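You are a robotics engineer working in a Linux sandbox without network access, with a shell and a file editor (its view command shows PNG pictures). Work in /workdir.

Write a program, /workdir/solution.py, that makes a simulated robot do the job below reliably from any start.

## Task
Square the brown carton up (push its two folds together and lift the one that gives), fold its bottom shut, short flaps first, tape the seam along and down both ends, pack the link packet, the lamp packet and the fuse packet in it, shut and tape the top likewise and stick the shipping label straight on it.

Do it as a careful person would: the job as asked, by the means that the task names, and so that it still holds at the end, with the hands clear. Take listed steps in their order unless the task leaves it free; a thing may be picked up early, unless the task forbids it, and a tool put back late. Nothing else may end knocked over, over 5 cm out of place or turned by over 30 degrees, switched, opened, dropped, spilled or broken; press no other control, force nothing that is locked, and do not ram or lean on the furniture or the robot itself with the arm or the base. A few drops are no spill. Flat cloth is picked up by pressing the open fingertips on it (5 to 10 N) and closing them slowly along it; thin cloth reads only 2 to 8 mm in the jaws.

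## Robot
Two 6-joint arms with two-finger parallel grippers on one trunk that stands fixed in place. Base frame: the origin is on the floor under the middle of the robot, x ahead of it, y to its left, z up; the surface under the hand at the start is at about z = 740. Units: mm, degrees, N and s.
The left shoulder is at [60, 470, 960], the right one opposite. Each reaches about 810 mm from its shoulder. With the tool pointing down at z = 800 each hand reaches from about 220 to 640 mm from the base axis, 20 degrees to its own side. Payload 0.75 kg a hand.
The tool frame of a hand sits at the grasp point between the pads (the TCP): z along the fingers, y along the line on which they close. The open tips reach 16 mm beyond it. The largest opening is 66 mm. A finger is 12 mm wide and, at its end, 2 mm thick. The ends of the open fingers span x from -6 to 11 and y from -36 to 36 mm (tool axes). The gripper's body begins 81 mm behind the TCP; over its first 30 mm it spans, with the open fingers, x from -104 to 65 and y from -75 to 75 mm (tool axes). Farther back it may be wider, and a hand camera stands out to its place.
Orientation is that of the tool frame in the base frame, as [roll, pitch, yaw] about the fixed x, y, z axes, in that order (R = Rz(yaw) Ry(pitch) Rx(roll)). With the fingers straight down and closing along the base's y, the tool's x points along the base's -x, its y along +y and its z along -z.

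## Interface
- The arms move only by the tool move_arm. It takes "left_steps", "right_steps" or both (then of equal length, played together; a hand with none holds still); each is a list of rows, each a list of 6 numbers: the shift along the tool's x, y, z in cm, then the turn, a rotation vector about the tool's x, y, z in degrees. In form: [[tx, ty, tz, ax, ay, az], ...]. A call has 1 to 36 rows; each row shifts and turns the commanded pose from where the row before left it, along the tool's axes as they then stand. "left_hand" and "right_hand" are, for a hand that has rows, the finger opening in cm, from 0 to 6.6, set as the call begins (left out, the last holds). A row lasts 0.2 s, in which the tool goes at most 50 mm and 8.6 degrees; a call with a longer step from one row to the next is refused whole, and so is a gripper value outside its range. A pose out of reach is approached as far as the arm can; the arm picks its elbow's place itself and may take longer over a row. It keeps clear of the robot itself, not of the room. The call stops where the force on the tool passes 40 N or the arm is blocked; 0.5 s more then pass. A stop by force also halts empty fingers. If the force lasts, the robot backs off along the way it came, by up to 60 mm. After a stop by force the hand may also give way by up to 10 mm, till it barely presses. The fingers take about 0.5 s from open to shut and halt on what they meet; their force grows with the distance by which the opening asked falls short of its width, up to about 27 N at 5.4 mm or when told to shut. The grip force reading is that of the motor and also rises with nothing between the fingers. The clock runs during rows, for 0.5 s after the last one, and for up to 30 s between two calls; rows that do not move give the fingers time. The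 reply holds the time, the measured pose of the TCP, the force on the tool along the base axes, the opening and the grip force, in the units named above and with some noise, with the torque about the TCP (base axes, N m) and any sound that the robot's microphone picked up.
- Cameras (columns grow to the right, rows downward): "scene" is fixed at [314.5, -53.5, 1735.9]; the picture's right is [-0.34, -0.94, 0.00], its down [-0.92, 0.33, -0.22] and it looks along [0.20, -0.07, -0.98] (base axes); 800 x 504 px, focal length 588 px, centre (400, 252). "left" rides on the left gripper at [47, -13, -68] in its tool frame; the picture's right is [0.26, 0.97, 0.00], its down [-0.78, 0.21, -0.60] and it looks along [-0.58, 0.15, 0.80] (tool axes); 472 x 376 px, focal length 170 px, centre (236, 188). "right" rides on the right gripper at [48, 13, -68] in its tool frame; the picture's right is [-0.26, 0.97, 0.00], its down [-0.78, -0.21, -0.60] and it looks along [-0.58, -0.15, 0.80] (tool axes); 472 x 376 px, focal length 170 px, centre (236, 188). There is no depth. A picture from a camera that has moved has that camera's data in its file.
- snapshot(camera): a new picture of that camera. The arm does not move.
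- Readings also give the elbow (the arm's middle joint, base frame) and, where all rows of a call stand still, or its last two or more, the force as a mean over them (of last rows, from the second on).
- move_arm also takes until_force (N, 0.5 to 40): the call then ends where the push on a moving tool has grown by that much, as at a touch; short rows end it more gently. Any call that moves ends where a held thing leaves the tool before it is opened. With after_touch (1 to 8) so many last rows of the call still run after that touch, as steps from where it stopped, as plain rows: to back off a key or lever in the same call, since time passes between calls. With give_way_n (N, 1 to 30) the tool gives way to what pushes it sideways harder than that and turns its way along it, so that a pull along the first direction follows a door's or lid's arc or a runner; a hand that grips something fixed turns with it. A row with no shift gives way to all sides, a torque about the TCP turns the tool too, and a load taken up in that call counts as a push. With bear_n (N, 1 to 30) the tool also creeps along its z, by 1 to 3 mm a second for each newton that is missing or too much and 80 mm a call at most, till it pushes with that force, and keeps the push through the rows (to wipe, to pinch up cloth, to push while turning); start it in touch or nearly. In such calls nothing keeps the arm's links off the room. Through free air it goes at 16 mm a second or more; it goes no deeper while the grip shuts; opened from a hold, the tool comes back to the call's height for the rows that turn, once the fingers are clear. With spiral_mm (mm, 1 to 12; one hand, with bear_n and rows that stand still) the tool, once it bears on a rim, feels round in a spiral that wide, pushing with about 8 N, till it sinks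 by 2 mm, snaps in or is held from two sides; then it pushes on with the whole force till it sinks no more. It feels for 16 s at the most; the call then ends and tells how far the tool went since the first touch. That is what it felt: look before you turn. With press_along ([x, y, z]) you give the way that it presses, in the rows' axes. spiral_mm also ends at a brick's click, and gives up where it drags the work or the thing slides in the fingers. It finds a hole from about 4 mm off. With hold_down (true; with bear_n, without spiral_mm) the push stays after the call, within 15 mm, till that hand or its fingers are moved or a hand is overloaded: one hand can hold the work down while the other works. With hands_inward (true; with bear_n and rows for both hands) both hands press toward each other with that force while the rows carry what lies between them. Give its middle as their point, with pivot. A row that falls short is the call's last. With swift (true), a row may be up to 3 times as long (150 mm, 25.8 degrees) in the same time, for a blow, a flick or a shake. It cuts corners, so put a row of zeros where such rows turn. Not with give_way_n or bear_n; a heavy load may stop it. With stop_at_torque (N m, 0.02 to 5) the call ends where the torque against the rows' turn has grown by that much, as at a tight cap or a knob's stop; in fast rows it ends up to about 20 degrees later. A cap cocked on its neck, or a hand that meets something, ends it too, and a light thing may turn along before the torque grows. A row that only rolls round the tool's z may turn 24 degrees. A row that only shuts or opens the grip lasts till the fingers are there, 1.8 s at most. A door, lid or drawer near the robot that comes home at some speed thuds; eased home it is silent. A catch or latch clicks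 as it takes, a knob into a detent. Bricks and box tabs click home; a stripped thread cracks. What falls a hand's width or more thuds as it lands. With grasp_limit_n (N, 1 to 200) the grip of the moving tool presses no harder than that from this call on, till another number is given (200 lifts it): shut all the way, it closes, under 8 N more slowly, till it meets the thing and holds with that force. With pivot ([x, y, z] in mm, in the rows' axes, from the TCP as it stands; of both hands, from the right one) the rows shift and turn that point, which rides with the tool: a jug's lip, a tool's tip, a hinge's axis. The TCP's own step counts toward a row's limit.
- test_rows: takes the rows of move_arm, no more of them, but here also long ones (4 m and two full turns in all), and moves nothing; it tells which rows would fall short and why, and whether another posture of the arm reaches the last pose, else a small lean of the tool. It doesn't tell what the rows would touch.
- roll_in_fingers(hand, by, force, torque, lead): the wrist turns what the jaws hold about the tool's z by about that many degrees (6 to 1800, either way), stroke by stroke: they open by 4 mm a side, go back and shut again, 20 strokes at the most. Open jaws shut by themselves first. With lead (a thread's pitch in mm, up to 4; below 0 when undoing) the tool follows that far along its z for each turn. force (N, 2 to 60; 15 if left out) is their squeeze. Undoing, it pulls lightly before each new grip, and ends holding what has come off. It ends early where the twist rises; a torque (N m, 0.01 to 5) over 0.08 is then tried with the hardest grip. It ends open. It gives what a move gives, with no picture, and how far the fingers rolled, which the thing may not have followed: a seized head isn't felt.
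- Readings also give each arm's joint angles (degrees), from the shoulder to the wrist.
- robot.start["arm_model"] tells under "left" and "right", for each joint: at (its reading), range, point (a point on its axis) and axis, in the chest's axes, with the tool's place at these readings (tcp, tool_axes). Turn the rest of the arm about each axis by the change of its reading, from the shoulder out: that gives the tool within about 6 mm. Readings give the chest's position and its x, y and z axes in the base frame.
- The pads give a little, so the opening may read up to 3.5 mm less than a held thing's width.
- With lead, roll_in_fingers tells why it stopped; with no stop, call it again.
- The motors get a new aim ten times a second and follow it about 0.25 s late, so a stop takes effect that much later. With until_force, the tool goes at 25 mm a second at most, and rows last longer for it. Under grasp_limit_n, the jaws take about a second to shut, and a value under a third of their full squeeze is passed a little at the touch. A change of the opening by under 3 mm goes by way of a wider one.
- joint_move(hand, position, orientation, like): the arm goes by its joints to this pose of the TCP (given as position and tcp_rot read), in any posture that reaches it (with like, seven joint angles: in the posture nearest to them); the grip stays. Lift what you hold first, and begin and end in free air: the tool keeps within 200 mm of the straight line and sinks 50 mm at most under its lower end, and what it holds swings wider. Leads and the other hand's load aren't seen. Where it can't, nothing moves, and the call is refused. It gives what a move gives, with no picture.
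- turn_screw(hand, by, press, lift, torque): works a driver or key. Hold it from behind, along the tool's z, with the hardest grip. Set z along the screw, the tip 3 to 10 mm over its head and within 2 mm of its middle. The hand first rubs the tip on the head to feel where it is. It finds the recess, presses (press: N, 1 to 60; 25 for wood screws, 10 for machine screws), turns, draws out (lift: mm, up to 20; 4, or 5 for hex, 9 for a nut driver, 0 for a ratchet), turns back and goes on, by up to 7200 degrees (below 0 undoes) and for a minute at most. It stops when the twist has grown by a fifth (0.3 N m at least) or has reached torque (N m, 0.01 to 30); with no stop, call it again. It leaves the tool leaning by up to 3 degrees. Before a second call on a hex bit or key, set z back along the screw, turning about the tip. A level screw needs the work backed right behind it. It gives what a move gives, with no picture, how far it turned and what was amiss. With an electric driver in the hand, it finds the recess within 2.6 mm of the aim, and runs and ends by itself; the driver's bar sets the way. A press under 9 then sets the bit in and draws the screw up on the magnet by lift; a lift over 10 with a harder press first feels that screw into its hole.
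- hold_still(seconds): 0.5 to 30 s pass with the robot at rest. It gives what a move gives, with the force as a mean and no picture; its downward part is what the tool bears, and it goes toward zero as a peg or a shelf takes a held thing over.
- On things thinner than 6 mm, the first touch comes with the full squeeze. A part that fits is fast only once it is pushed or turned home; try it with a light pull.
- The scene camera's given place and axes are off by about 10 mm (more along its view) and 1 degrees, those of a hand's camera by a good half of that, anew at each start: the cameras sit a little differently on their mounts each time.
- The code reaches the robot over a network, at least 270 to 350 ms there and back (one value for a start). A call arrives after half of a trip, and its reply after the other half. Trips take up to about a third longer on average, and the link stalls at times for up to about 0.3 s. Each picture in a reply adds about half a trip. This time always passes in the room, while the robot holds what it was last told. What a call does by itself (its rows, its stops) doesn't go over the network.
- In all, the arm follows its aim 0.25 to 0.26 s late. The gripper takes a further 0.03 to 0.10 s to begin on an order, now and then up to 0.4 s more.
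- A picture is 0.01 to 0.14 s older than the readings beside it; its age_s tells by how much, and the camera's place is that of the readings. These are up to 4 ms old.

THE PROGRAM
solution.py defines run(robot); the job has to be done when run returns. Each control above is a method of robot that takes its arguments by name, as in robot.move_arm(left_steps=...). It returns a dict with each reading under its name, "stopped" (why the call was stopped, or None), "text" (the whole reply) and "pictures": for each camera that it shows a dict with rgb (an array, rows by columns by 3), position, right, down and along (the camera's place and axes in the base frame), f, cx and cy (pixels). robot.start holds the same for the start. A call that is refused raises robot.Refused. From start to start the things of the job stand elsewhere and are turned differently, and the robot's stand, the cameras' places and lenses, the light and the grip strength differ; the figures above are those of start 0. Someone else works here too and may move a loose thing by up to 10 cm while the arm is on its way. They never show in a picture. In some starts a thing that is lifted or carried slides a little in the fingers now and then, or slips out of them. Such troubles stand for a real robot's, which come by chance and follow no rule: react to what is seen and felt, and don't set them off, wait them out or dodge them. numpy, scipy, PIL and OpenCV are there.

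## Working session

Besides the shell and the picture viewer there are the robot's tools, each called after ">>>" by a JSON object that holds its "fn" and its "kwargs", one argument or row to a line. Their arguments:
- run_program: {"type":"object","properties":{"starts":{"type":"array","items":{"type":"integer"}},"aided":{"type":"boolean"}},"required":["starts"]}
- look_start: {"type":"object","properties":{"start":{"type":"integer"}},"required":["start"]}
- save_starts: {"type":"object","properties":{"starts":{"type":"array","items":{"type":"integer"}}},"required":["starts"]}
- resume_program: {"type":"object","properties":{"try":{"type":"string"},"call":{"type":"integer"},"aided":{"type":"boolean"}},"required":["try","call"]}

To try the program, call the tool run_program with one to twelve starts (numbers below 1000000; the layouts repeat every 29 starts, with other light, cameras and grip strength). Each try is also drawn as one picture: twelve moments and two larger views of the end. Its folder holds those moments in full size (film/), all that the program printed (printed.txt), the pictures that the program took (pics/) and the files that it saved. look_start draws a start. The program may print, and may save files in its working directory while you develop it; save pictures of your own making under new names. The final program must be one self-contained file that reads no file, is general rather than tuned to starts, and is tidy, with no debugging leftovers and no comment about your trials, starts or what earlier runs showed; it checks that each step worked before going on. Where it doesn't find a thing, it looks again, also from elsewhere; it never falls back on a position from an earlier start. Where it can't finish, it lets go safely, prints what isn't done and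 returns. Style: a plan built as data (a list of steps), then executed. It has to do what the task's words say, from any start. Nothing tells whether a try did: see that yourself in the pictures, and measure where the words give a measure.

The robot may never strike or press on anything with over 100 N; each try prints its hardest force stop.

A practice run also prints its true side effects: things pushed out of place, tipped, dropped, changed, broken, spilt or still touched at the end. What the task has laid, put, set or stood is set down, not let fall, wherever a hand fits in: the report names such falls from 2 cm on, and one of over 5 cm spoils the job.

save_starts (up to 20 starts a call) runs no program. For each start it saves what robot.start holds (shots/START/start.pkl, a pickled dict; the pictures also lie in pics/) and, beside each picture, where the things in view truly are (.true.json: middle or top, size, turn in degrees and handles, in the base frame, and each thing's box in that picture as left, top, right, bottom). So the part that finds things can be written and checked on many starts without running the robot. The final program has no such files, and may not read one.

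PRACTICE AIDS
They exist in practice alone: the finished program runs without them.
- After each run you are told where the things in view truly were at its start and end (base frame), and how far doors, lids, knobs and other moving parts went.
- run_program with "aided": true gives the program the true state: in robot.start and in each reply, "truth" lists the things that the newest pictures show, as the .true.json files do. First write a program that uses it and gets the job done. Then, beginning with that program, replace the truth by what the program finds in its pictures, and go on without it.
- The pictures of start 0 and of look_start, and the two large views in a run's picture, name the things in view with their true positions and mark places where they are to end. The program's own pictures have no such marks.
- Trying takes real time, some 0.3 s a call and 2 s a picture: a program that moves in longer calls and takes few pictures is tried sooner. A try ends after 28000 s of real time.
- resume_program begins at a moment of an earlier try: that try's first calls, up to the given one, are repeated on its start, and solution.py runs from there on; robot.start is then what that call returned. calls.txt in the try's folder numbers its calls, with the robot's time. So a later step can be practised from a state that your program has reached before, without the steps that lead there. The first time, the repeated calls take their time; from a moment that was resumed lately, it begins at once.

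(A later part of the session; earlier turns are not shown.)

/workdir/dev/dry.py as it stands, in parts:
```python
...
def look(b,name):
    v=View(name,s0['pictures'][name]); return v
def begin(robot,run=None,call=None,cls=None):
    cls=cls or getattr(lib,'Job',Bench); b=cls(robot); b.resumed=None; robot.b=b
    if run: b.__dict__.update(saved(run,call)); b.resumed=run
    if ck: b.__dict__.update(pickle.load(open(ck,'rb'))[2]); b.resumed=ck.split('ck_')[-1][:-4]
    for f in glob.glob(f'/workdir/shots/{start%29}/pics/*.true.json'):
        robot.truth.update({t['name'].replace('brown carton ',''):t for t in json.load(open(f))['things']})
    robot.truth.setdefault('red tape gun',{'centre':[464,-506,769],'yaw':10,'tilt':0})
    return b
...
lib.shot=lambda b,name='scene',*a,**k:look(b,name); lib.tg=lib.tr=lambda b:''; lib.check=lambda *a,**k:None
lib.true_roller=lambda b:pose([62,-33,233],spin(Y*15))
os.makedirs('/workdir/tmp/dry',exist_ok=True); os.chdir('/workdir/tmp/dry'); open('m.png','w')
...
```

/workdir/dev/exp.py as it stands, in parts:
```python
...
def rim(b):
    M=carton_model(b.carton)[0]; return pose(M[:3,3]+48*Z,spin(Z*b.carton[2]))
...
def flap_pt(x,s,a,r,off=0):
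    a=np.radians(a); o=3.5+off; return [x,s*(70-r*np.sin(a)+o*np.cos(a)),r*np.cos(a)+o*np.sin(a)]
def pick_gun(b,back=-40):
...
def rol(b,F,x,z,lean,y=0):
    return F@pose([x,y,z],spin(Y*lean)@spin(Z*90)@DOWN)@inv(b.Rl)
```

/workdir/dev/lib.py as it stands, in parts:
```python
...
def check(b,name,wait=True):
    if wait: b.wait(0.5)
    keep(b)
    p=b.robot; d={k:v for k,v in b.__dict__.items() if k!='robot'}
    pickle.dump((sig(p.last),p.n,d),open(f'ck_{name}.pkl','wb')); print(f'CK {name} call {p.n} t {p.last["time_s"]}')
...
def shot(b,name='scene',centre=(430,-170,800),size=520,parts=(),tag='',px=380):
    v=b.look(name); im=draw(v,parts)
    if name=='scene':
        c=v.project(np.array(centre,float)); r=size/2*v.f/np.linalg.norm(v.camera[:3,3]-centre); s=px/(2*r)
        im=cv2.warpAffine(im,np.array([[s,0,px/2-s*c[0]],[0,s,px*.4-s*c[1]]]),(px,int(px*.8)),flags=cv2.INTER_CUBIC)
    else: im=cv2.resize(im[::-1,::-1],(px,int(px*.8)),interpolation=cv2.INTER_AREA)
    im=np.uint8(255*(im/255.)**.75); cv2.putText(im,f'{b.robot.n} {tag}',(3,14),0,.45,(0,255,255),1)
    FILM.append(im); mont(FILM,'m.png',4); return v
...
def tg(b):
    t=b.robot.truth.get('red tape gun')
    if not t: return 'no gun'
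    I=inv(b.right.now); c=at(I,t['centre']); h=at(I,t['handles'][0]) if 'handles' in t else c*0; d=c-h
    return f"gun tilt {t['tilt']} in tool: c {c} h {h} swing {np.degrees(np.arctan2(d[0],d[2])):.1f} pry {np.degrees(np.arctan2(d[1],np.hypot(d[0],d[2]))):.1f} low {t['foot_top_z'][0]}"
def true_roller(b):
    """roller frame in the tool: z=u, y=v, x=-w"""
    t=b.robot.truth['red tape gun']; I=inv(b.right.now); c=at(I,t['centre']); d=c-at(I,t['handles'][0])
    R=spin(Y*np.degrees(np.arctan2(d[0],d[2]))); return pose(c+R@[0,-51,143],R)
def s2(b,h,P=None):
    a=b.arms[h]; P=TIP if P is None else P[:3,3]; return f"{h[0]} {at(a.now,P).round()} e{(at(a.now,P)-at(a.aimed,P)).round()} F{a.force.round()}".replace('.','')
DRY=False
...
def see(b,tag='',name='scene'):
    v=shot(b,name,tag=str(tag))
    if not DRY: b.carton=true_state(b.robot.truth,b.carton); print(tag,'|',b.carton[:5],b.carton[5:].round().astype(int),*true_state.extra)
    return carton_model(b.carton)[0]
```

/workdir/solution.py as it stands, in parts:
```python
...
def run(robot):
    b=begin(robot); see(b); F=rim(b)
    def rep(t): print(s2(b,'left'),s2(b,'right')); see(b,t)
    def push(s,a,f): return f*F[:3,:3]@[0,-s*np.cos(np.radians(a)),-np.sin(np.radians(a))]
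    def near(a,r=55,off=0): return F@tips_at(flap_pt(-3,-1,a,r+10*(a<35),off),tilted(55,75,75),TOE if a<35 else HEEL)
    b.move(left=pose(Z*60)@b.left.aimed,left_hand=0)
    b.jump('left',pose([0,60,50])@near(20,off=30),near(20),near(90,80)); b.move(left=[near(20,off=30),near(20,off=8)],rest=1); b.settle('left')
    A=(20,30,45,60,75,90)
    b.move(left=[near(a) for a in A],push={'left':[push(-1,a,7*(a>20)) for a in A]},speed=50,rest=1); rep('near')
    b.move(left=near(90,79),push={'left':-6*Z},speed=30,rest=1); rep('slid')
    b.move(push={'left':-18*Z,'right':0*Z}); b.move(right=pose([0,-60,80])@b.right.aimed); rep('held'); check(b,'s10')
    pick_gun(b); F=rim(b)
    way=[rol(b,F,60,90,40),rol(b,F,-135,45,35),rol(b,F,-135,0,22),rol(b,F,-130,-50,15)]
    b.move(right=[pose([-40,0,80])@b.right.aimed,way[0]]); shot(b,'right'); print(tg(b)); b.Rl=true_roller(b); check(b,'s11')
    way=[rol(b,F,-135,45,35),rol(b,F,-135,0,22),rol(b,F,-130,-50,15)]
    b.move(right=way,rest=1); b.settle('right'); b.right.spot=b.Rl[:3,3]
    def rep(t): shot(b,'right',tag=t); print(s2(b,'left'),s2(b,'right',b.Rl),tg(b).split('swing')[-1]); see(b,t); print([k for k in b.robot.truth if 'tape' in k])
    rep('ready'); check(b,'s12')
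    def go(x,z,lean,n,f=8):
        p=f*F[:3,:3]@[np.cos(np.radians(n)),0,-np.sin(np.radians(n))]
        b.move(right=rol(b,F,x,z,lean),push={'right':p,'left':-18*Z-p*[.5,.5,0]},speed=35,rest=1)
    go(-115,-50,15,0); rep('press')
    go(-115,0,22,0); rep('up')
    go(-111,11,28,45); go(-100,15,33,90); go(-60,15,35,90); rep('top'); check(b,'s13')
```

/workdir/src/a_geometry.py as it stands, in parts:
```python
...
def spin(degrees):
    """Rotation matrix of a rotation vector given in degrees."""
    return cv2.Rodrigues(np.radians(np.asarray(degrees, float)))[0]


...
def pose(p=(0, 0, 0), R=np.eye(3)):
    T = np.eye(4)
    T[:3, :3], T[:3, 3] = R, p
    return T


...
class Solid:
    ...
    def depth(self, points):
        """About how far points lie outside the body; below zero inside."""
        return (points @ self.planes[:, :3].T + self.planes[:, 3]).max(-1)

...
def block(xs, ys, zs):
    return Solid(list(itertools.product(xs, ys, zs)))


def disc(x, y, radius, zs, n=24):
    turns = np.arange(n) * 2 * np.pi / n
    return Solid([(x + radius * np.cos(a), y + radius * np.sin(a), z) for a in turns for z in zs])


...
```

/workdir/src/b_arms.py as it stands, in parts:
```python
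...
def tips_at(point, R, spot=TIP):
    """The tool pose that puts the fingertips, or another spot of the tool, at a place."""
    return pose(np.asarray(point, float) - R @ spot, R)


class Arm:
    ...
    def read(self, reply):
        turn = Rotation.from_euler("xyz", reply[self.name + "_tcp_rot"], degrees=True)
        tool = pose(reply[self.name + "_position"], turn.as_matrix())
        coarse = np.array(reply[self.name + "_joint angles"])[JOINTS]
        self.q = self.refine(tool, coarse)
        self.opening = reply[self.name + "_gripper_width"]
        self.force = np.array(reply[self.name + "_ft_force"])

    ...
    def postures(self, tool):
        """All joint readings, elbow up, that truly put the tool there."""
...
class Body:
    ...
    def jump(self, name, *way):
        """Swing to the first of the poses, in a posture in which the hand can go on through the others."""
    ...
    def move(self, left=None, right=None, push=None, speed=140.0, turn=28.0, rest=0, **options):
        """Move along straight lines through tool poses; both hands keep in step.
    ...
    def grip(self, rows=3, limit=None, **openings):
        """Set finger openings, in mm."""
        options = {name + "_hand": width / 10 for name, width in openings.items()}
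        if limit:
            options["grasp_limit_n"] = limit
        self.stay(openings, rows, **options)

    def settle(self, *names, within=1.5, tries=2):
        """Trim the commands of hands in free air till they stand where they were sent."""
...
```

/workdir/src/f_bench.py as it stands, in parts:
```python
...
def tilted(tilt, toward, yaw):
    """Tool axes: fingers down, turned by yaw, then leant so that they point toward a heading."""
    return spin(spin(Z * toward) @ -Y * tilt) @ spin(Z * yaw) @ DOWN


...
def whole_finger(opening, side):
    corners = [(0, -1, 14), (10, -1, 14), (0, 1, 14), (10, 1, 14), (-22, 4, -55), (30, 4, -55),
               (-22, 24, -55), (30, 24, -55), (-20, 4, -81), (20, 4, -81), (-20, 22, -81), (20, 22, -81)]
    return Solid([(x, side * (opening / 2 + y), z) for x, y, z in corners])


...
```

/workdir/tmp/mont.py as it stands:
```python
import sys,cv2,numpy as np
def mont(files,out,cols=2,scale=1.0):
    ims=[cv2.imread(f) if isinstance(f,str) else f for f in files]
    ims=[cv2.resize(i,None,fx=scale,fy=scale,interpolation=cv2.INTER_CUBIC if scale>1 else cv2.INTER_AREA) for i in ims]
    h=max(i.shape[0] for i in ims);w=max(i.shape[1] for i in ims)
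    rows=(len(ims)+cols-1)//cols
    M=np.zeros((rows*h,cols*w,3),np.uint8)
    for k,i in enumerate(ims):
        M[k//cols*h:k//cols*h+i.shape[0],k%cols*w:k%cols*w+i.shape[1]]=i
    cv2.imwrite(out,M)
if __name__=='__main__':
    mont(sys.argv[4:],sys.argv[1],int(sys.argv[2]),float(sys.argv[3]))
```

>>> {"fn": "resume_program", "kwargs": {
  "try": "028_start35",
  "call": 145,
  "aided": true
}}

```text
start 35: the program crashed; ended at 271 s after 26 calls; force stops 0; side effects: ks carton back bottom is still touched; ks gun is still touched; ks carton front bottom is still touched; picture: runs/029_start35/film.png
truly, at the start (base frame, mm): link packet middle [428.0, 64.0, 757.0], turned -68.0 degrees; brown carton inside top [378.0, -140.0, 813.0], turned -90.0 degrees; lamp packet middle [398.0, 224.0, 759.0], turned -66.0 degrees; fuse packet middle [302.0, 61.0, 755.0], turned -161.0 degrees; shipping label middle [573.0, 90.0, 815.0], turned -90.0 degrees; brown carton left bottom flap middle [340.0, -110.0, 748.0], turned to 0.0 degrees (shut 90.0, open 0.0); brown carton front bottom flap middle [336.0, -140.0, 742.0], turned to 0.0 degrees (shut 90.0, open 0.0); brown carton left wall middle [420.0, -110.0, 748.0], turned to 2.0 degrees (shut 90.0, open 0.0); brown carton back bottom flap middle [336.0, -280.0, 751.0], turned to 0.0 degrees (shut 90.0, open 0.0); brown carton back wall middle [420.0, -280.0, 751.0], turned to 178.0 degrees (shut 90.0, open 0.0); brown carton left top flap middle [500.0, -110.0, 748.0], turned to 0.0 degrees (shut 90.0, open 0.0); brown carton front top flap middle [504.0, -140.0, 742.0], turned to 0.0 degrees (shut 90.0, open 0.0); brown carton back top flap middle [504.0, -280.0, 751.0], turned to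 0.0 degrees (shut 90.0, open 0.0); label feeder middle [606.0, 90.0, 777.0], turned -90.0 degrees
truly, at the end (base frame, mm): brown carton middle [322.0, -112.0, 859.0], turned -92.0 degrees; link packet middle [492.0, 222.0, 757.0], turned -180.0 degrees; lamp packet middle [397.0, 224.0, 759.0], turned -66.0 degrees; fuse packet middle [302.0, 231.0, 755.0], turned -180.0 degrees; shipping label middle [573.0, 90.0, 815.0], turned -90.0 degrees; brown carton front bottom flap middle [358.0, -113.0, 909.0], turned to 87.1 degrees (shut 90.0, open 0.0); brown carton back bottom flap middle [430.0, -115.0, 907.0], turned to 90.3 degrees (shut 90.0, open 0.0); brown carton left bottom flap middle [396.0, -48.0, 903.0], turned to 90.0 degrees (shut 90.0, open 0.0); brown carton right bottom flap middle [392.0, -180.0, 903.0], turned to 90.0 degrees (shut 90.0, open 0.0); brown carton back wall middle [466.0, -116.0, 859.0], turned to 89.8 degrees (shut 90.0, open 0.0); brown carton left wall middle [397.0, -12.0, 859.0], turned to 90.2 degrees (shut 90.0, open 0.0); red tape gun middle [389.0, -228.0, 1131.0], turned 88.0 degrees; brown carton right wall middle [391.0, -216.0, 859.0], turned to 90.2 degrees (shut 90.0, open 0.0); brown carton front top flap middle [322.0, -112.0, 775.0], turned to 0.1 degrees (shut 90.0, open 0.0); brown carton back top flap middle [466.0, -116.0, 775.0], turned to 0.5 degrees (shut 90.0, open 0.0); brown carton left top flap middle [397.0, -13.0, 779.0], turned to 1.1 degrees (shut 90.0, open 0.0)
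truly, parts that move: brown carton left bottom flap turns from 90 (shut) to 0 (open) degrees: 0 at the start, 0 to 118.5 on the way, 90 at the end; brown carton front bottom flap turns from 90 (shut) to 0 (open) degrees: 0 at the start, 0 to 87.1 on the way, 87.1 at the end; brown carton left wall turns from 90 (shut) to 0 (open) degrees: 2 at the start, 2 to 90.6 on the way, 90.2 at the end; brown carton back bottom flap turns from 90 (shut) to 0 (open) degrees: 0 at the start, 0 to 90.3 on the way, 90.3 at the end; brown carton back wall turns from 90 (shut) to 0 (open) degrees: 178 at the start, 89.4 to 178 on the way, 89.8 at the end; brown carton left top flap turns from 90 (shut) to 0 (open) degrees: 0 at the start, 0 to 1.2 on the way, 1.1 at the end; brown carton front top flap turns from 90 (shut) to 0 (open) degrees: 0 at the start, -0.5 to 0.4 on the way, 0.1 at the end; brown carton back top flap turns from 90 (shut) to 0 (open) degrees: 0 at the start, -1.9 to 1.9 on the way, 0.5 at the end
Traceback (most recent call last):
  File "solution.py", line 18, in run
    b.move(right=way,rest=1); b.settle('right'); b.right.spot=b.Rl[:3,3]
    ~~~~~~^^^^^^^^^^^^^^^^^^
  File "/workdir/src/b_arms.py", line 247, in move
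    q = self.arms[name].onward(track[name][-1][0], blend(start, end, share))
  File "/workdir/src/b_arms.py", line 133, in onward
    then = self.solve(tool, q)
  File "/workdir/src/b_arms.py", line 128, in solve
    raise Trouble(f"the {self.name} hand cannot reach {tool[:3, 3].round()}")
lib.Trouble: the right hand cannot reach [ 398.  -41. 1144.]
```

```bash
cd /workdir; cat runs/029_start35/log.txt
```

```text
resumed /028_start35/ck_s9.pkl 0.0
 | [ 394.7 -114.   -92.   -90.1   90.2] [20 90 90 90  0  0  1  1] -1.1 2.0
l [ 381 -111  916] e[-2  1  1] F[-2  3  5] r [ 421 -120  912] e[ 0 -1 -1] F[-1  0 17]
near | [ 394.9 -114.   -91.9  -90.    90.2] [86 90 90 90  0  0  1  1] -1.2 1.9
l [ 402 -112  913] e[-5  0 -1] F[-2  7  3] r [ 420 -120  912] e[ 0 -1 -1] F[-1 -0 17]
slid | [ 394.6 -114.   -91.9  -90.    90.2] [86 90 90 90  0  0  1  1] -1.2 2.2
l [ 402 -112  912] e[-5  0 -3] F[-3  6 13] r [ 418 -180  991] e[-2 -1 -3] F[ 1  1 -4]
held | [ 393.8 -114.   -91.9  -90.1   90.2] [87 90 90 90  0  0  0  1] -1.3 1.9
CK s10 call 161 t 250.2
gun tilt 51 in tool: c [ 1.1 20.9 98.3] h [0.5 3.3 4.9] swing 0.4 pry 10.7 low 810.0
gun tilt 90 in tool: c [ 2.3 19.7 99. ] h [2.1 3.2 5.4] swing 0.2 pry 10.0 low 972.0
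CK s11 call 171 t 271.0
```

View /workdir/runs/029_start35/m.png

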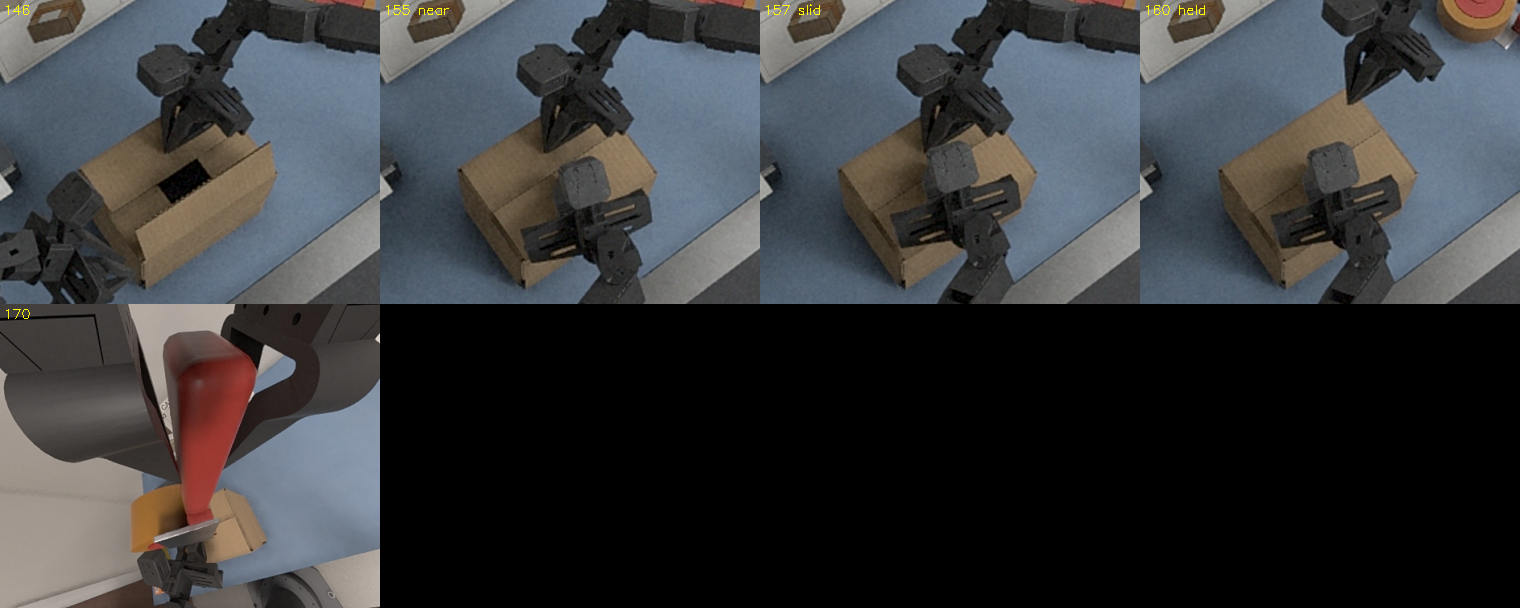

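```bash
cd /workdir
cat > dev/geo.py <<'EOF'
from lib import *
def skin(s,step=8):
    if not hasattr(s,'_skin'): s._skin=np.vstack([np.linspace(a,b,int(np.linalg.norm(a-b)/step)+2) for a,b in s.edges])
    return s._skin
def apart(A,B):
    best=(1e9,0,0)
    for i,(a,Ta) in enumerate(A):
        for j,(b,Tb) in enumerate(B):
            T=inv(Tb)@Ta; d=min(b.depth(at(T,skin(a))).min(),a.depth(at(inv(T),skin(b))).min())
            if d<best[0]: best=(round(d,1),i,j)
    return best
GUN=[block((-153,-22),(-28,-6),(14,44)),disc(37,9,55,(3,55),12),block((-22,153),(-62,0),(0,58))]
GUN_IN_ROLLER=inv(pose([143,-51,29],np.column_stack([-Z,Y,X])))
_F={}
def hand(T,w=0,fingers=True):
    if w not in _F: _F[w]=[whole_finger(w,k) for k in (1,-1)]
    return [(s,T) for s in HAND_SOLIDS+_F[w]*fingers]
EOF
cat > tmp/hold.py <<'EOF'
import sys; sys.path.insert(0,'/workdir/dev')
from geo import *
s0=pickle.load(open('/workdir/shots/6/start.pkl','rb')); L=Arm('left',s0)
box=[(block((-103.5,103.5),(-73.5,73.5),(-167,3.5)),np.eye(4))]
gun=[(s,pose([x,0,z],spin(Y*l)@spin(Z*90)@DOWN)@GUN_IN_ROLLER) for x,z,l in ((-135,-50,15),(-115,-40,15),(-115,0,22),(-90,15,30),(-45,15,30)) for s in GUN]
F=pose([380,-175,907.5],spin(Z*-90)); out=[]
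for tilt in (50,56,62,66):
  for tow in (50,60,70,80):
    for roll in (-135,-110,-90,-70,-45,45,70,90,110,135):
        R=tilted(tilt,tow,tow+roll); T=tips_at([0,9,6],R); H=hand(T,fingers=False)
        q=L.postures(F@T)
        if not q: continue
        a,g=apart(H,box),apart(H,gun)
        out.append((min(a[0]*2,g[0]),tilt,tow,roll,a,g,round(np.linalg.norm(at(F@T,-200*Z)-L.shoulder)),[x.round() for x in q]))
for o in sorted(out,key=lambda o:-o[0])[:16]: print(*o)
EOF
python tmp/hold.py | sed 's/np.float64//g;s/array//g'
```

```text
5.7 66 70 90 ((7.3), 0, 0) ((5.7), 0, 14) 592 [([ 76.,  63.,  35., 114., -55.,  -7.])]
5.1 66 70 135 ((11.8), 0, 0) ((5.1), 0, 5) 593 [([  76.,   63.,   35.,  -67.,   56., -141.]), ([ 76.,  63.,  35., 113., -56.,  39.])]
4.4 66 70 110 ((9.8), 0, 0) ((4.4), 0, 5) 592 [([  76.,   63.,   36.,  -67.,   55., -166.]), ([ 76.,  63.,  36., 113., -55.,  14.])]
0.2 62 70 90 ((9.7), 0, 0) ((0.2), 0, 14) 597 [([ 75.,  64.,  30., -59.,  57., 166.]), ([ 75.,  64.,  30., 121., -57., -14.])]
-0.8 62 70 135 ((15.2), 0, 0) ((-0.8), 0, 11) 597 [([  75.,   64.,   30.,  -60.,   57., -148.]), ([ 75.,  64.,  30., 120., -57.,  32.])]
-1.2 66 70 70 ((2.3), 0, 0) ((-1.2), 2, 2) 593 [([ 76.,  63.,  35., -66.,  56., 153.]), ([ 76.,  63.,  35., 114., -56., -27.])]
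-1.8 66 70 -90 ((7.3), 0, 0) ((-1.8), 3, 11) 601 [([ 76.,  68.,  26., -64.,  58., -12.]), ([ 76.,  68.,  26., 116., -58., 168.])]
-2.0 62 70 110 ((12.3), 0, 0) ((-2.0), 0, 5) 597 [([ 75.,  64.,  31., 120., -57.,   7.])]
-3.0 66 70 -135 ((-0.2), 0, 0) ((-3.0), 3, 14) 598 [([ 76.,  66.,  29., -65.,  57., -55.]), ([ 76.,  66.,  29., 115., -57., 125.])]
-4.2 66 70 45 ((-0.2), 0, 0) ((-4.2), 2, 8) 595 [([ 76.,  64.,  33., -66.,  56., 127.]), ([ 76.,  64.,  33., 114., -56., -53.])]
-4.9 66 70 -110 ((3.4), 0, 0) ((-4.9), 3, 11) 600 [([ 76.,  67.,  27., -64.,  58., -31.]), ([ 76.,  67.,  27., 116., -58., 149.])]
-7.9 62 70 70 ((5.2), 0, 0) ((-7.9), 2, 7) 598 [([ 75.,  64.,  29., -59.,  58., 146.]), ([ 75.,  64.,  29., 121., -58., -34.])]
-8.3 66 60 110 ((3.0), 0, 0) ((-8.3), 0, 11) 566 [([  74.,   54.,   53.,  -73.,   41., -161.]), ([ 74.,  54.,  53., 107., -41.,  19.])]
-9.3 66 60 135 ((8.1), 0, 0) ((-9.3), 0, 2) 567 [([  74.,   54.,   53.,  -73.,   41., -136.]), ([ 74.,  54.,  53., 107., -41.,  44.])]
-11.6 62 70 45 ((3.3), 0, 0) ((-11.6), 2, 10) 600 [([ 75.,  65.,  27., -58.,  58., 120.]), ([ 75.,  65.,  27., 122., -58., -60.])]
-13.6 62 60 -70 ((-0.9), 3, 0) ((-13.6), 0, 11) 580 [([ 74.,  57.,  45., -61.,  44.,   7.])]
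```

```bash
cd /workdir && sed -i 's/pose(\[62,-33,233\],spin(Y\*15))/pose([3,-33,241])/' dev/dry.py && python - <<'EOF'
s=open('solution.py').read()
s=s.replace("flap_pt(-3,-1,a,r+10*(a<35),off),tilted(55,75,75),TOE if a<35 else HEEL)","flap_pt(-3,-1,a,r,off+3),tilted(64,75,200))")
s=s.replace("b.move(push={'left':-18*Z,'right':0*Z})","b.move(push={h:-12*Z for h in HANDS}); b.move(**{h:pose([-15,-35,0])@b.arms[h].aimed for h in HANDS},push={h:[-2,-5,-12] for h in HANDS},speed=30,rest=1); rep('drag')\n    b.move(push={'left':-18*Z,'right':0*Z})")
s=s.replace("rol(b,F,60,90,40),rol(b,F,-135,45,35)","rol(b,F,60,90,40,20),rol(b,F,-135,45,35)").replace("way=[rol(b,F,-135,45,35),","way=[rol(b,F,-40,70,40,20),rol(b,F,-135,45,35),")
open('solution.py','w').write(s)
EOF
sed -i "s/rep('drag')/rep('drag'); b.carton[:2]+=np.array([-15,-35])*DRY/" solution.py; python dev/dry.py 35 runs/028_start35/ck_s9.pkl
```

```text
dry ok 22 calls 55 s
```

>>> {"fn": "resume_program", "kwargs": {
  "try": "028_start35",
  "call": 145,
  "aided": true
}}

```text
start 35: the program ran to its end; ended at 301 s after 47 calls; force stops 0; side effects: ks gun is still touched; ks carton front bottom is still touched; picture: runs/030_start35/film.png
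truly, at the start (base frame, mm): link packet middle [428.0, 64.0, 757.0], turned -68.0 degrees; brown carton inside top [378.0, -140.0, 813.0], turned -90.0 degrees; lamp packet middle [398.0, 224.0, 759.0], turned -66.0 degrees; fuse packet middle [302.0, 61.0, 755.0], turned -161.0 degrees; shipping label middle [573.0, 90.0, 815.0], turned -90.0 degrees; brown carton left bottom flap middle [340.0, -110.0, 748.0], turned to 0.0 degrees (shut 90.0, open 0.0); brown carton front bottom flap middle [336.0, -140.0, 742.0], turned to 0.0 degrees (shut 90.0, open 0.0); brown carton left wall middle [420.0, -110.0, 748.0], turned to 2.0 degrees (shut 90.0, open 0.0); brown carton back bottom flap middle [336.0, -280.0, 751.0], turned to 0.0 degrees (shut 90.0, open 0.0); brown carton back wall middle [420.0, -280.0, 751.0], turned to 178.0 degrees (shut 90.0, open 0.0); brown carton left top flap middle [500.0, -110.0, 748.0], turned to 0.0 degrees (shut 90.0, open 0.0); brown carton front top flap middle [504.0, -140.0, 742.0], turned to 0.0 degrees (shut 90.0, open 0.0); brown carton back top flap middle [504.0, -280.0, 751.0], turned to 0.0 degrees (shut 90.0, open 0.0); label feeder middle [606.0, 90.0, 777.0], turned -90.0 degrees
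truly, at the end (base frame, mm): brown carton middle [316.0, -143.0, 859.0], turned -93.0 degrees; link packet middle [492.0, 222.0, 757.0], turned -180.0 degrees; brown carton inside top [388.0, -146.0, 901.0], turned -93.0 degrees; lamp packet middle [397.0, 224.0, 759.0], turned -66.0 degrees; fuse packet middle [302.0, 231.0, 755.0], turned -180.0 degrees; shipping label middle [573.0, 90.0, 815.0], turned -90.0 degrees; brown carton front bottom flap middle [352.0, -145.0, 907.0], turned to 90.0 degrees (shut 90.0, open 0.0); brown carton left bottom flap middle [389.0, -83.0, 903.0], turned to 89.7 degrees (shut 90.0, open 0.0); brown carton back bottom flap middle [434.0, -155.0, 933.0], turned to 44.4 degrees (shut 90.0, open 0.0); brown carton right bottom flap middle [386.0, -216.0, 903.0], turned to 89.7 degrees (shut 90.0, open 0.0); brown carton left wall middle [393.0, -48.0, 859.0], turned to 87.2 degrees (shut 90.0, open 0.0); red tape gun middle [385.0, -128.0, 1064.0], turned 88.0 degrees; brown carton right wall middle [383.0, -251.0, 859.0], turned to 87.2 degrees (shut 90.0, open 0.0); brown carton front top flap middle [317.0, -143.0, 775.0], turned to 0.5 degrees (shut 90.0, open 0.0); brown carton left top flap middle [393.0, -49.0, 779.0], turned to 1.1 degrees (shut 90.0, open 0.0); brown carton back top flap middle [458.0, -156.0, 775.0], turned to 1.7 degrees (shut 90.0, open 0.0)
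truly, parts that move: brown carton left bottom flap turns from 90 (shut) to 0 (open) degrees: 0 at the start, 0 to 90 on the way, 89.7 at the end; brown carton front bottom flap turns from 90 (shut) to 0 (open) degrees: 0 at the start, 0 to 90 on the way, 90 at the end; brown carton left wall turns from 90 (shut) to 0 (open) degrees: 2 at the start, 2 to 90.2 on the way, 87.2 at the end; brown carton back bottom flap turns from 90 (shut) to 0 (open) degrees: 0 at the start, 0 to 90.3 on the way, 44.4 at the end; brown carton back wall turns from 90 (shut) to 0 (open) degrees: 178 at the start, 89.8 to 178 on the way, 92.8 at the end; brown carton left top flap turns from 90 (shut) to 0 (open) degrees: 0 at the start, 0 to 1.2 on the way, 1.1 at the end; brown carton front top flap turns from 90 (shut) to 0 (open) degrees: 0 at the start, -1.2 to 3.9 on the way, 0.5 at the end; brown carton back top flap turns from 90 (shut) to 0 (open) degrees: 0 at the start, 0 to 1.7 on the way, 1.7 at the end
```

```bash
cd /workdir && cat runs/030_start35/log.txt
```

```text
resumed /028_start35/ck_s9.pkl 0.0
 | [ 394.6 -114.   -92.   -90.2   90.2] [20 90 90 90  0  0  1  1] -1.3 2.0
l [ 375 -112  916] e[-5 -1  2] F[-2  5  9] r [ 421 -120  912] e[ 1 -1 -2] F[-0  0 16]
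near | [ 395.  -114.   -91.7  -90.    90.2] [87 90 90 90 -1  0  1  1] -1.2 1.8
l [ 385 -121  917] e[-18 -10   3] F[-5  8  8] r [ 421 -120  912] e[ 1 -1 -1] F[-0  1 16]
slid | [ 395.  -114.   -91.7  -90.    90.2] [87 90 90 90 -1  0  1  1] -1.2 1.8
l [ 375 -153  917] e[-14  -7   3] F[-1 13 11] r [ 407 -158  912] e[ 2 -4 -1] F[8 5 5]
drag | [ 384.1 -148.5  -92.5  -90.    88.6] [87 90 90 90  4  0  1  1] -1.2 2.3
l [ 376 -152  916] e[-13  -6   2] F[-2 -1 18] r [ 406 -212  991] e[ 0  2 -3] F[ 0  2 -4]
held | [ 384.5 -150.2  -92.5  -90.1   87.2] [88 89 53 90  3  0  1  1] -1.3 1.8
CK s10 call 164 t 254.6
gun tilt 47 in tool: c [-3.9 20.2 97.7] h [2.3 3.9 4.3] swing -3.8 pry 9.9 low 818.0
gun tilt 92 in tool: c [-1.7 19.7 97.9] h [2.5 3.4 4.4] swing -2.6 pry 9.9 low 971.0
CK s11 call 174 t 275.5
l [ 378 -151  917] e[-11  -5   2] F[-1 -2 20] r [391 -22 854] e[ 1 -2 -4] F[11 13  4]  -2.8 pry 10.5 low 841.0
ready | [ 386.5 -149.7  -92.5  -90.1   87.2] [88 89 53 90  2  0  1  1] -1.3 2.4
['red tape gun']
CK s12 call 180 t 284.1
l [ 378 -151  916] e[-11  -5   2] F[-1 -8 16] r [392 -45 850] e[ 3 -9 -7] F[11 16  4]  -3.0 pry 13.3 low 838.0
press | [ 386.8 -149.7  -92.7  -90.1   87.2] [88 89 53 90  1  0  1  1] -1.3 2.0
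['red tape gun']
  [184] heard: rip
l [ 378 -151  916] e[-10  -4   2] F[ -0 -10  14] r [397 -49 898] e[  8 -13  -9] F[13 15  4]  -3.3 pry 13.9 low 887.0
up | [ 387.  -149.7  -92.6  -90.    87.2] [88 89 53 90  1  0  1  1] -1.2 2.0
['red tape gun']
l [ 379 -151  916] e[-9 -4  1] F[-1  5 13] r [387 -95 914] e[-0 -5 -9] F[7 5 3]  -2.9 pry 13.5 low 904.0
top | [ 387.7 -149.7  -92.7  -89.9   87.2] [90 90 44 90  0  0  2  1] -1.3 2.0
['red tape gun']
CK s13 call 192 t 300.4
```

View /workdir/runs/030_start35/m.png

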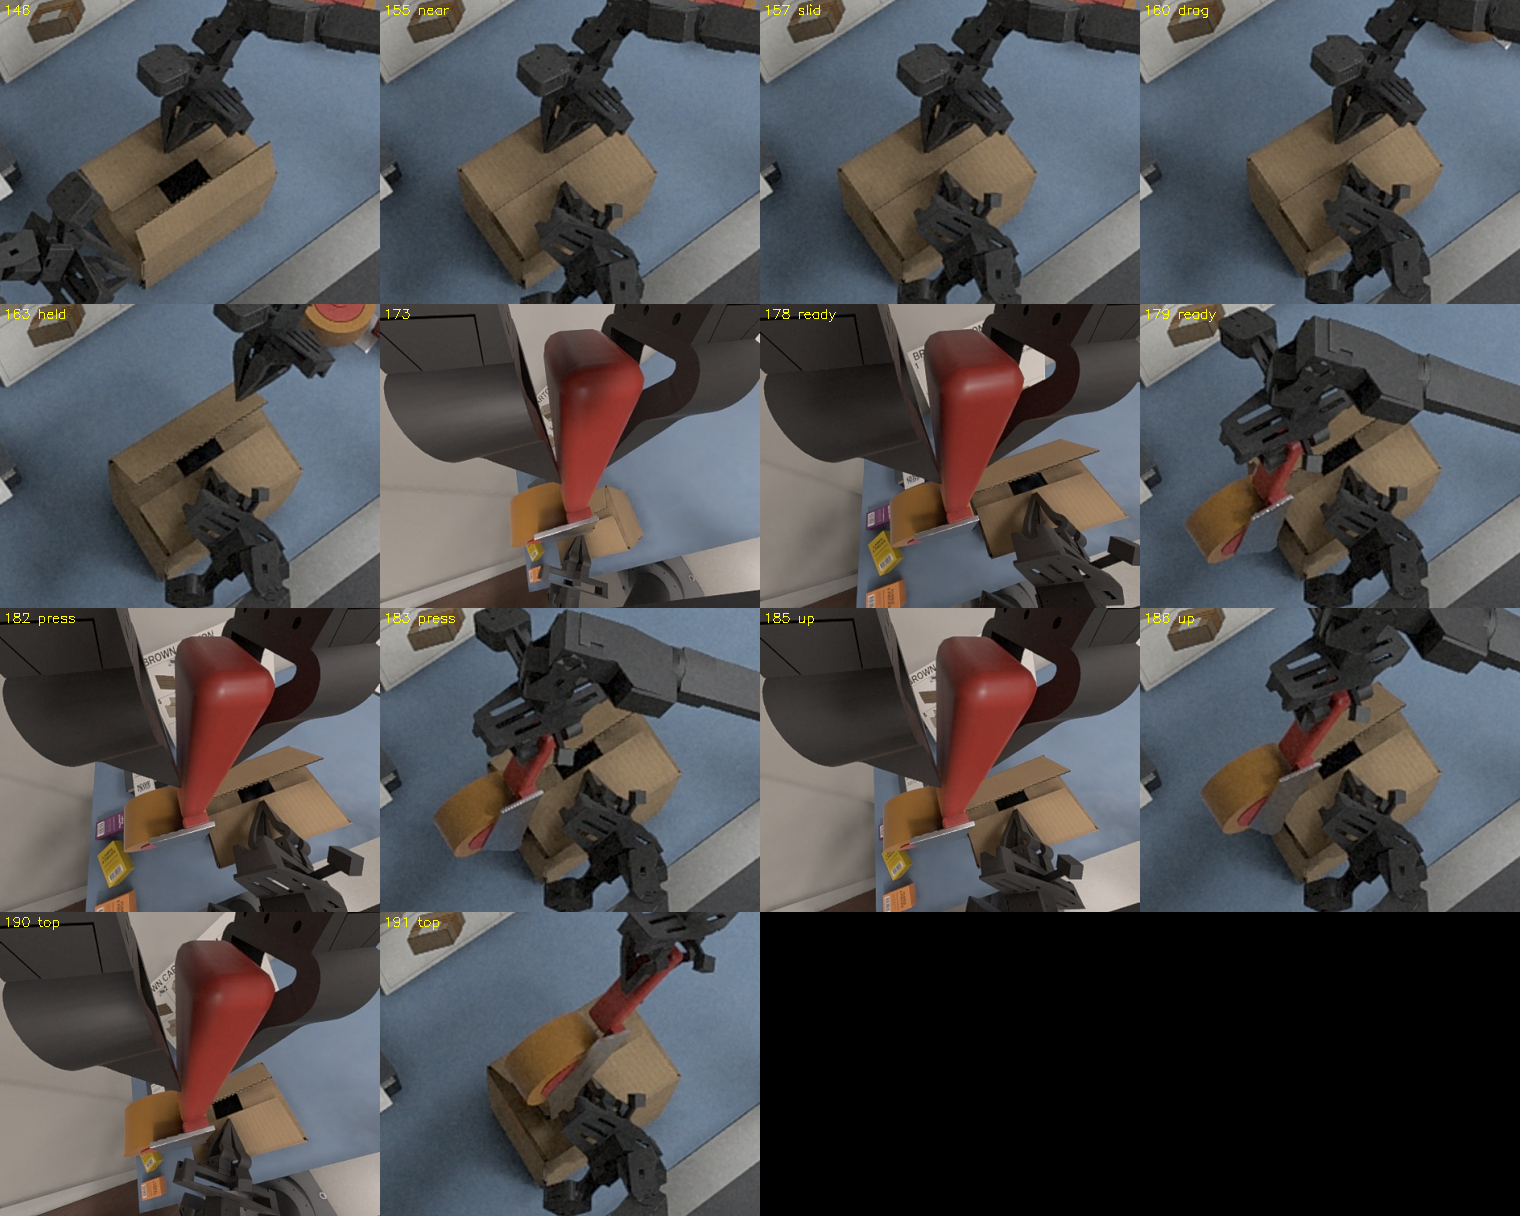

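```bash
cd /workdir && cat > solution.py <<'EOF'
import sys; sys.path.insert(0,'/workdir/dev')
from exp import *
def run(robot):
    b=begin(robot); see(b); F=rim(b)
    def rep(t): print(s2(b,'left'),s2(b,'right')); see(b,t)
    def push(s,a,f): return f*F[:3,:3]@[0,-s*np.cos(np.radians(a)),-np.sin(np.radians(a))]
    def near(a,r=55,off=0): return F@tips_at(flap_pt(-3,-1,a,r,off+3),tilted(62,75,200))
    b.move(left=pose(Z*60)@b.left.aimed,left_hand=0)
    b.jump('left',pose([0,60,50])@near(20,off=30),near(20),near(90,80)); b.move(left=[near(20,off=30),near(20,off=8)],rest=1); b.settle('left')
    A=(20,30,45,60,75,90)
    b.move(left=[near(a) for a in A],push={'left':[push(-1,a,7*(a>20)) for a in A]},speed=50,rest=1)
    b.move(push={h:-12*Z for h in HANDS}); b.move(**{h:pose([-15,-35,0])@b.arms[h].aimed for h in HANDS},push={h:[-2,-5,-12] for h in HANDS},speed=30,rest=1)
    b.move(push={h:-12*Z for h in HANDS}); rep('drag'); b.carton[:2]+=np.array([-15,-35])*DRY; F=rim(b)
    b.move(left=[near(90,55,14),near(90,81,16)],push={'left':0*Z},speed=50,rest=1); b.settle('left'); rep('over')
    b.move(left=near(90,81),push={'left':-8*Z},speed=30,rest=1)
    b.move(push={'left':-18*Z,'right':0*Z}); b.move(right=pose([0,-60,80])@b.right.aimed); rep('held'); check(b,'s10')
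    pick_gun(b); F=rim(b)
    b.move(right=[pose([-40,0,80])@b.right.aimed,rol(b,F,60,90,40,20)]); b.look('right'); print(tg(b)); b.Rl=true_roller(b); check(b,'s11')
    b.move(right=[rol(b,F,-40,70,40,20),rol(b,F,-135,45,35),rol(b,F,-135,0,22),rol(b,F,-130,-45,15)],rest=1); b.settle('right'); b.right.spot=b.Rl[:3,3]
    def rep(t,*more):
        for m in more: shot(b,m,tag=t)
        see(b,t); print(s2(b,'left'),s2(b,'right',b.Rl),tg(b).split('swing')[-1],[k for k in b.robot.truth if 'tape' in k and 'gun' not in k])
    check(b,'s12')
    def go(x,z,lean,n,f=8):
        p=f*F[:3,:3]@[np.cos(np.radians(n)),0,-np.sin(np.radians(n))]
        b.move(right=rol(b,F,x,z,lean),push={'right':p,'left':-18*Z-p*[.5,.5,0]},speed=35,rest=1)
    go(-115,-45,15,0,6); go(-115,5,22,0,6)
    go(-111,14,28,45,6); go(-100,17,33,90,6); go(-55,15,35,90); rep('top','left'); check(b,'s13')
    b.move(left=[near(90,81,8),near(90,25,8),near(90,25,0)],push={'left':[0*Z,0*Z,-18*Z]},speed=60,rest=1); rep('aside','left'); check(b,'s14')
    go(40,15,45,90); rep('40','left'); go(98,15,55,90); rep('end'); check(b,'s15')
    go(111,11,60,135,5); go(115,0,62,180,5); go(115,-45,62,180,5); rep('down','right'); check(b,'s16')
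    for l in (45,32,20): go(115,-45,l,180,5); rep(f'lean{l}')
    go(115,-60,20,180,5); rep('pull'); go(160,-60,40,180,0); go(160,60,40,180,0); rep('off','left')
EOF
python dev/dry.py 35 runs/028_start35/ck_s9.pkl
```

```text
dry ok 36 calls 98 s
```

>>> {"fn": "resume_program", "kwargs": {
  "try": "028_start35",
  "call": 145,
  "aided": true
}}

```text
start 35: the program crashed; ended at 261 s after 23 calls; force stops 0; side effects: ks carton back bottom is still touched; ks carton front bottom is still touched; picture: runs/031_start35/film.png
truly, at the start (base frame, mm): link packet middle [428.0, 64.0, 757.0], turned -68.0 degrees; brown carton inside top [378.0, -140.0, 813.0], turned -90.0 degrees; lamp packet middle [398.0, 224.0, 759.0], turned -66.0 degrees; fuse packet middle [302.0, 61.0, 755.0], turned -161.0 degrees; shipping label middle [573.0, 90.0, 815.0], turned -90.0 degrees; brown carton left bottom flap middle [340.0, -110.0, 748.0], turned to 0.0 degrees (shut 90.0, open 0.0); brown carton front bottom flap middle [336.0, -140.0, 742.0], turned to 0.0 degrees (shut 90.0, open 0.0); brown carton left wall middle [420.0, -110.0, 748.0], turned to 2.0 degrees (shut 90.0, open 0.0); brown carton back bottom flap middle [336.0, -280.0, 751.0], turned to 0.0 degrees (shut 90.0, open 0.0); brown carton back wall middle [420.0, -280.0, 751.0], turned to 178.0 degrees (shut 90.0, open 0.0); brown carton left top flap middle [500.0, -110.0, 748.0], turned to 0.0 degrees (shut 90.0, open 0.0); brown carton front top flap middle [504.0, -140.0, 742.0], turned to 0.0 degrees (shut 90.0, open 0.0); brown carton back top flap middle [504.0, -280.0, 751.0], turned to 0.0 degrees (shut 90.0, open 0.0); label feeder middle [606.0, 90.0, 777.0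], turned -90.0 degrees
truly, at the end (base frame, mm): brown carton middle [308.0, -146.0, 859.0], turned -91.0 degrees; link packet middle [492.0, 222.0, 757.0], turned -180.0 degrees; brown carton inside top [379.0, -147.0, 901.0], turned -91.0 degrees; lamp packet middle [397.0, 224.0, 759.0], turned -66.0 degrees; fuse packet middle [302.0, 231.0, 755.0], turned -180.0 degrees; shipping label middle [573.0, 90.0, 815.0], turned -90.0 degrees; brown carton front bottom flap middle [343.0, -147.0, 907.0], turned to 90.3 degrees (shut 90.0, open 0.0); brown carton back bottom flap middle [415.0, -150.0, 907.0], turned to 89.9 degrees (shut 90.0, open 0.0); brown carton left bottom flap middle [380.0, -82.0, 903.0], turned to 90.0 degrees (shut 90.0, open 0.0); brown carton right bottom flap middle [379.0, -215.0, 903.0], turned to 90.0 degrees (shut 90.0, open 0.0); brown carton back wall middle [451.0, -151.0, 859.0], turned to 91.0 degrees (shut 90.0, open 0.0); brown carton left wall middle [381.0, -47.0, 859.0], turned to 89.0 degrees (shut 90.0, open 0.0); brown carton right wall middle [378.0, -250.0, 859.0], turned to 89.0 degrees (shut 90.0, open 0.0); brown carton front top flap middle [309.0, -146.0, 775.0], turned to 3.0 degrees (shut 90.0, open 0.0); brown carton back top flap middle [451.0, -151.0, 775.0], turned to 0.3 degrees (shut 90.0, open 0.0); brown carton left top flap middle [381.0, -47.0, 779.0], turned to 1.1 degrees (shut 90.0, open 0.0)
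truly, parts that move: brown carton left bottom flap turns from 90 (shut) to 0 (open) degrees: 0 at the start, 0 to 90 on the way, 90 at the end; brown carton front bottom flap turns from 90 (shut) to 0 (open) degrees: 0 at the start, 0 to 90.3 on the way, 90.3 at the end; brown carton left wall turns from 90 (shut) to 0 (open) degrees: 2 at the start, 2 to 90.2 on the way, 89 at the end; brown carton back bottom flap turns from 90 (shut) to 0 (open) degrees: 0 at the start, 0 to 90.3 on the way, 89.9 at the end; brown carton back wall turns from 90 (shut) to 0 (open) degrees: 178 at the start, 89.8 to 178 on the way, 91 at the end; brown carton left top flap turns from 90 (shut) to 0 (open) degrees: 0 at the start, 0 to 1.2 on the way, 1.1 at the end; brown carton front top flap turns from 90 (shut) to 0 (open) degrees: 0 at the start, -0.4 to 4.9 on the way, 3 at the end; brown carton back top flap turns from 90 (shut) to 0 (open) degrees: 0 at the start, 0 to 0.3 on the way, 0.3 at the end
Traceback (most recent call last):
  File "solution.py", line 17, in run
    pick_gun(b); F=rim(b)
    ~~~~~~~~^^^
  File "/workdir/dev/exp.py", line 21, in pick_gun
    b.jump('right',pose([380,-520,900],DOWN)); b.look('right'); t=b.robot.truth['red tape gun']; G=b.gun_home=on_table(*t['centre'][:2],t['yaw'])
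                                                                  ~~~~~~~~~~~~~^^^^^^^^^^^^^^^^
KeyError: 'red tape gun'
```

```bash
cd /workdir && cat runs/031_start35/log.txt
```

```text
resumed /028_start35/ck_s9.pkl 0.0
 | [ 394.6 -114.   -92.   -90.2   90.2] [20 90 90 90  0  0  1  1] -1.3 2.0
l [ 357 -149  914] e[-8 -3 -0] F[ 1 -8 10] r [ 404 -156  913] e[-1 -2 -1] F[2 0 4]
drag | [ 378.3 -149.3  -90.9  -89.8   89.7] [89 90 90 90  5  0  1  1] -1.4 2.1
l [ 387 -149  929] e[-3 -3 -1] F[-5 12  2] r [ 404 -156  913] e[-1 -2 -1] F[ 2 -0  4]
over | [ 379.2 -149.4  -90.9  -89.9   89.7] [76 90 90 90  4  0  1  1] -1.3 2.3
l [ 389 -148  913] e[-0 -1 -1] F[ 0 -3 17] r [ 405 -211  990] e[ 0  3 -4] F[-0 -0 -5]
held | [ 379.2 -148.4  -90.9  -90.    89. ] [90 90 90 90  3  0  1  1] -1.2 2.3
CK s10 call 166 t 258.8
```

View /workdir/runs/031_start35/m.png

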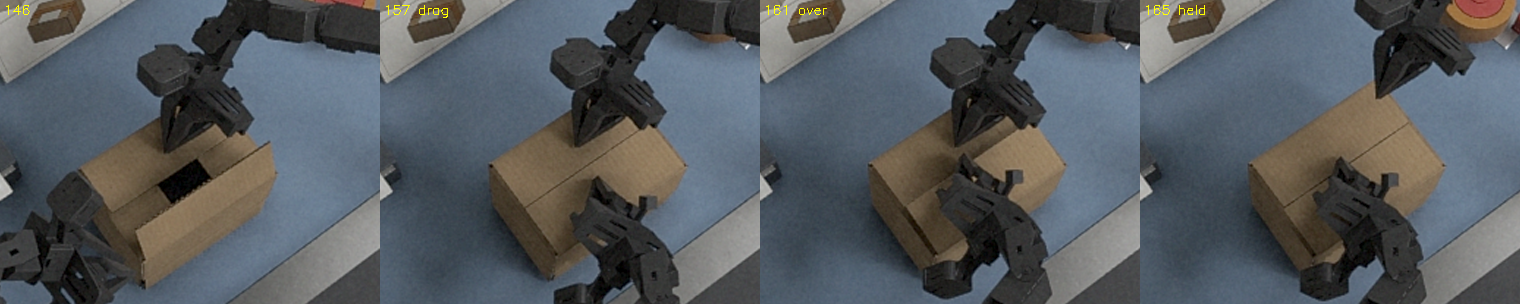

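```bash
cd /workdir && cp solution.py dev/tape031.py && python - <<'EOF'
s=open('dev/exp.py').read()
s=s.replace("b.jump('right',pose([380,-520,900],DOWN)); b.look","b.jump('right',pose([380,-520,900],DOWN)); b.grip(right=66); b.look")
open('dev/exp.py','w').write(s)
L=open('solution.py').read().split('\n')
open('solution.py','w').write('\n'.join(L[:4]+L[16:]))
EOF
python dev/dry.py 35 runs/031_start35/ck_s10.pkl
```

```text
Traceback (most recent call last):
  File "/workdir/dev/dry.py", line 40, in <module>
    r=Fake(); g=runpy.run_path('/workdir/solution.py',{'print':lambda *a,**k:None}); g['run'](r); print('dry ok',r.n,'calls',round(r.last['time_s']),'s')
                                                                                     ~~~~~~~~^^^
  File "/workdir/solution.py", line 17, in run
    b.move(left=[near(90,81,8),near(90,25,8),near(90,25,0)],push={'left':[0*Z,0*Z,-18*Z]},speed=60,rest=1); rep('aside','left'); check(b,'s14')
                 ^^^^
NameError: name 'near' is not defined
```

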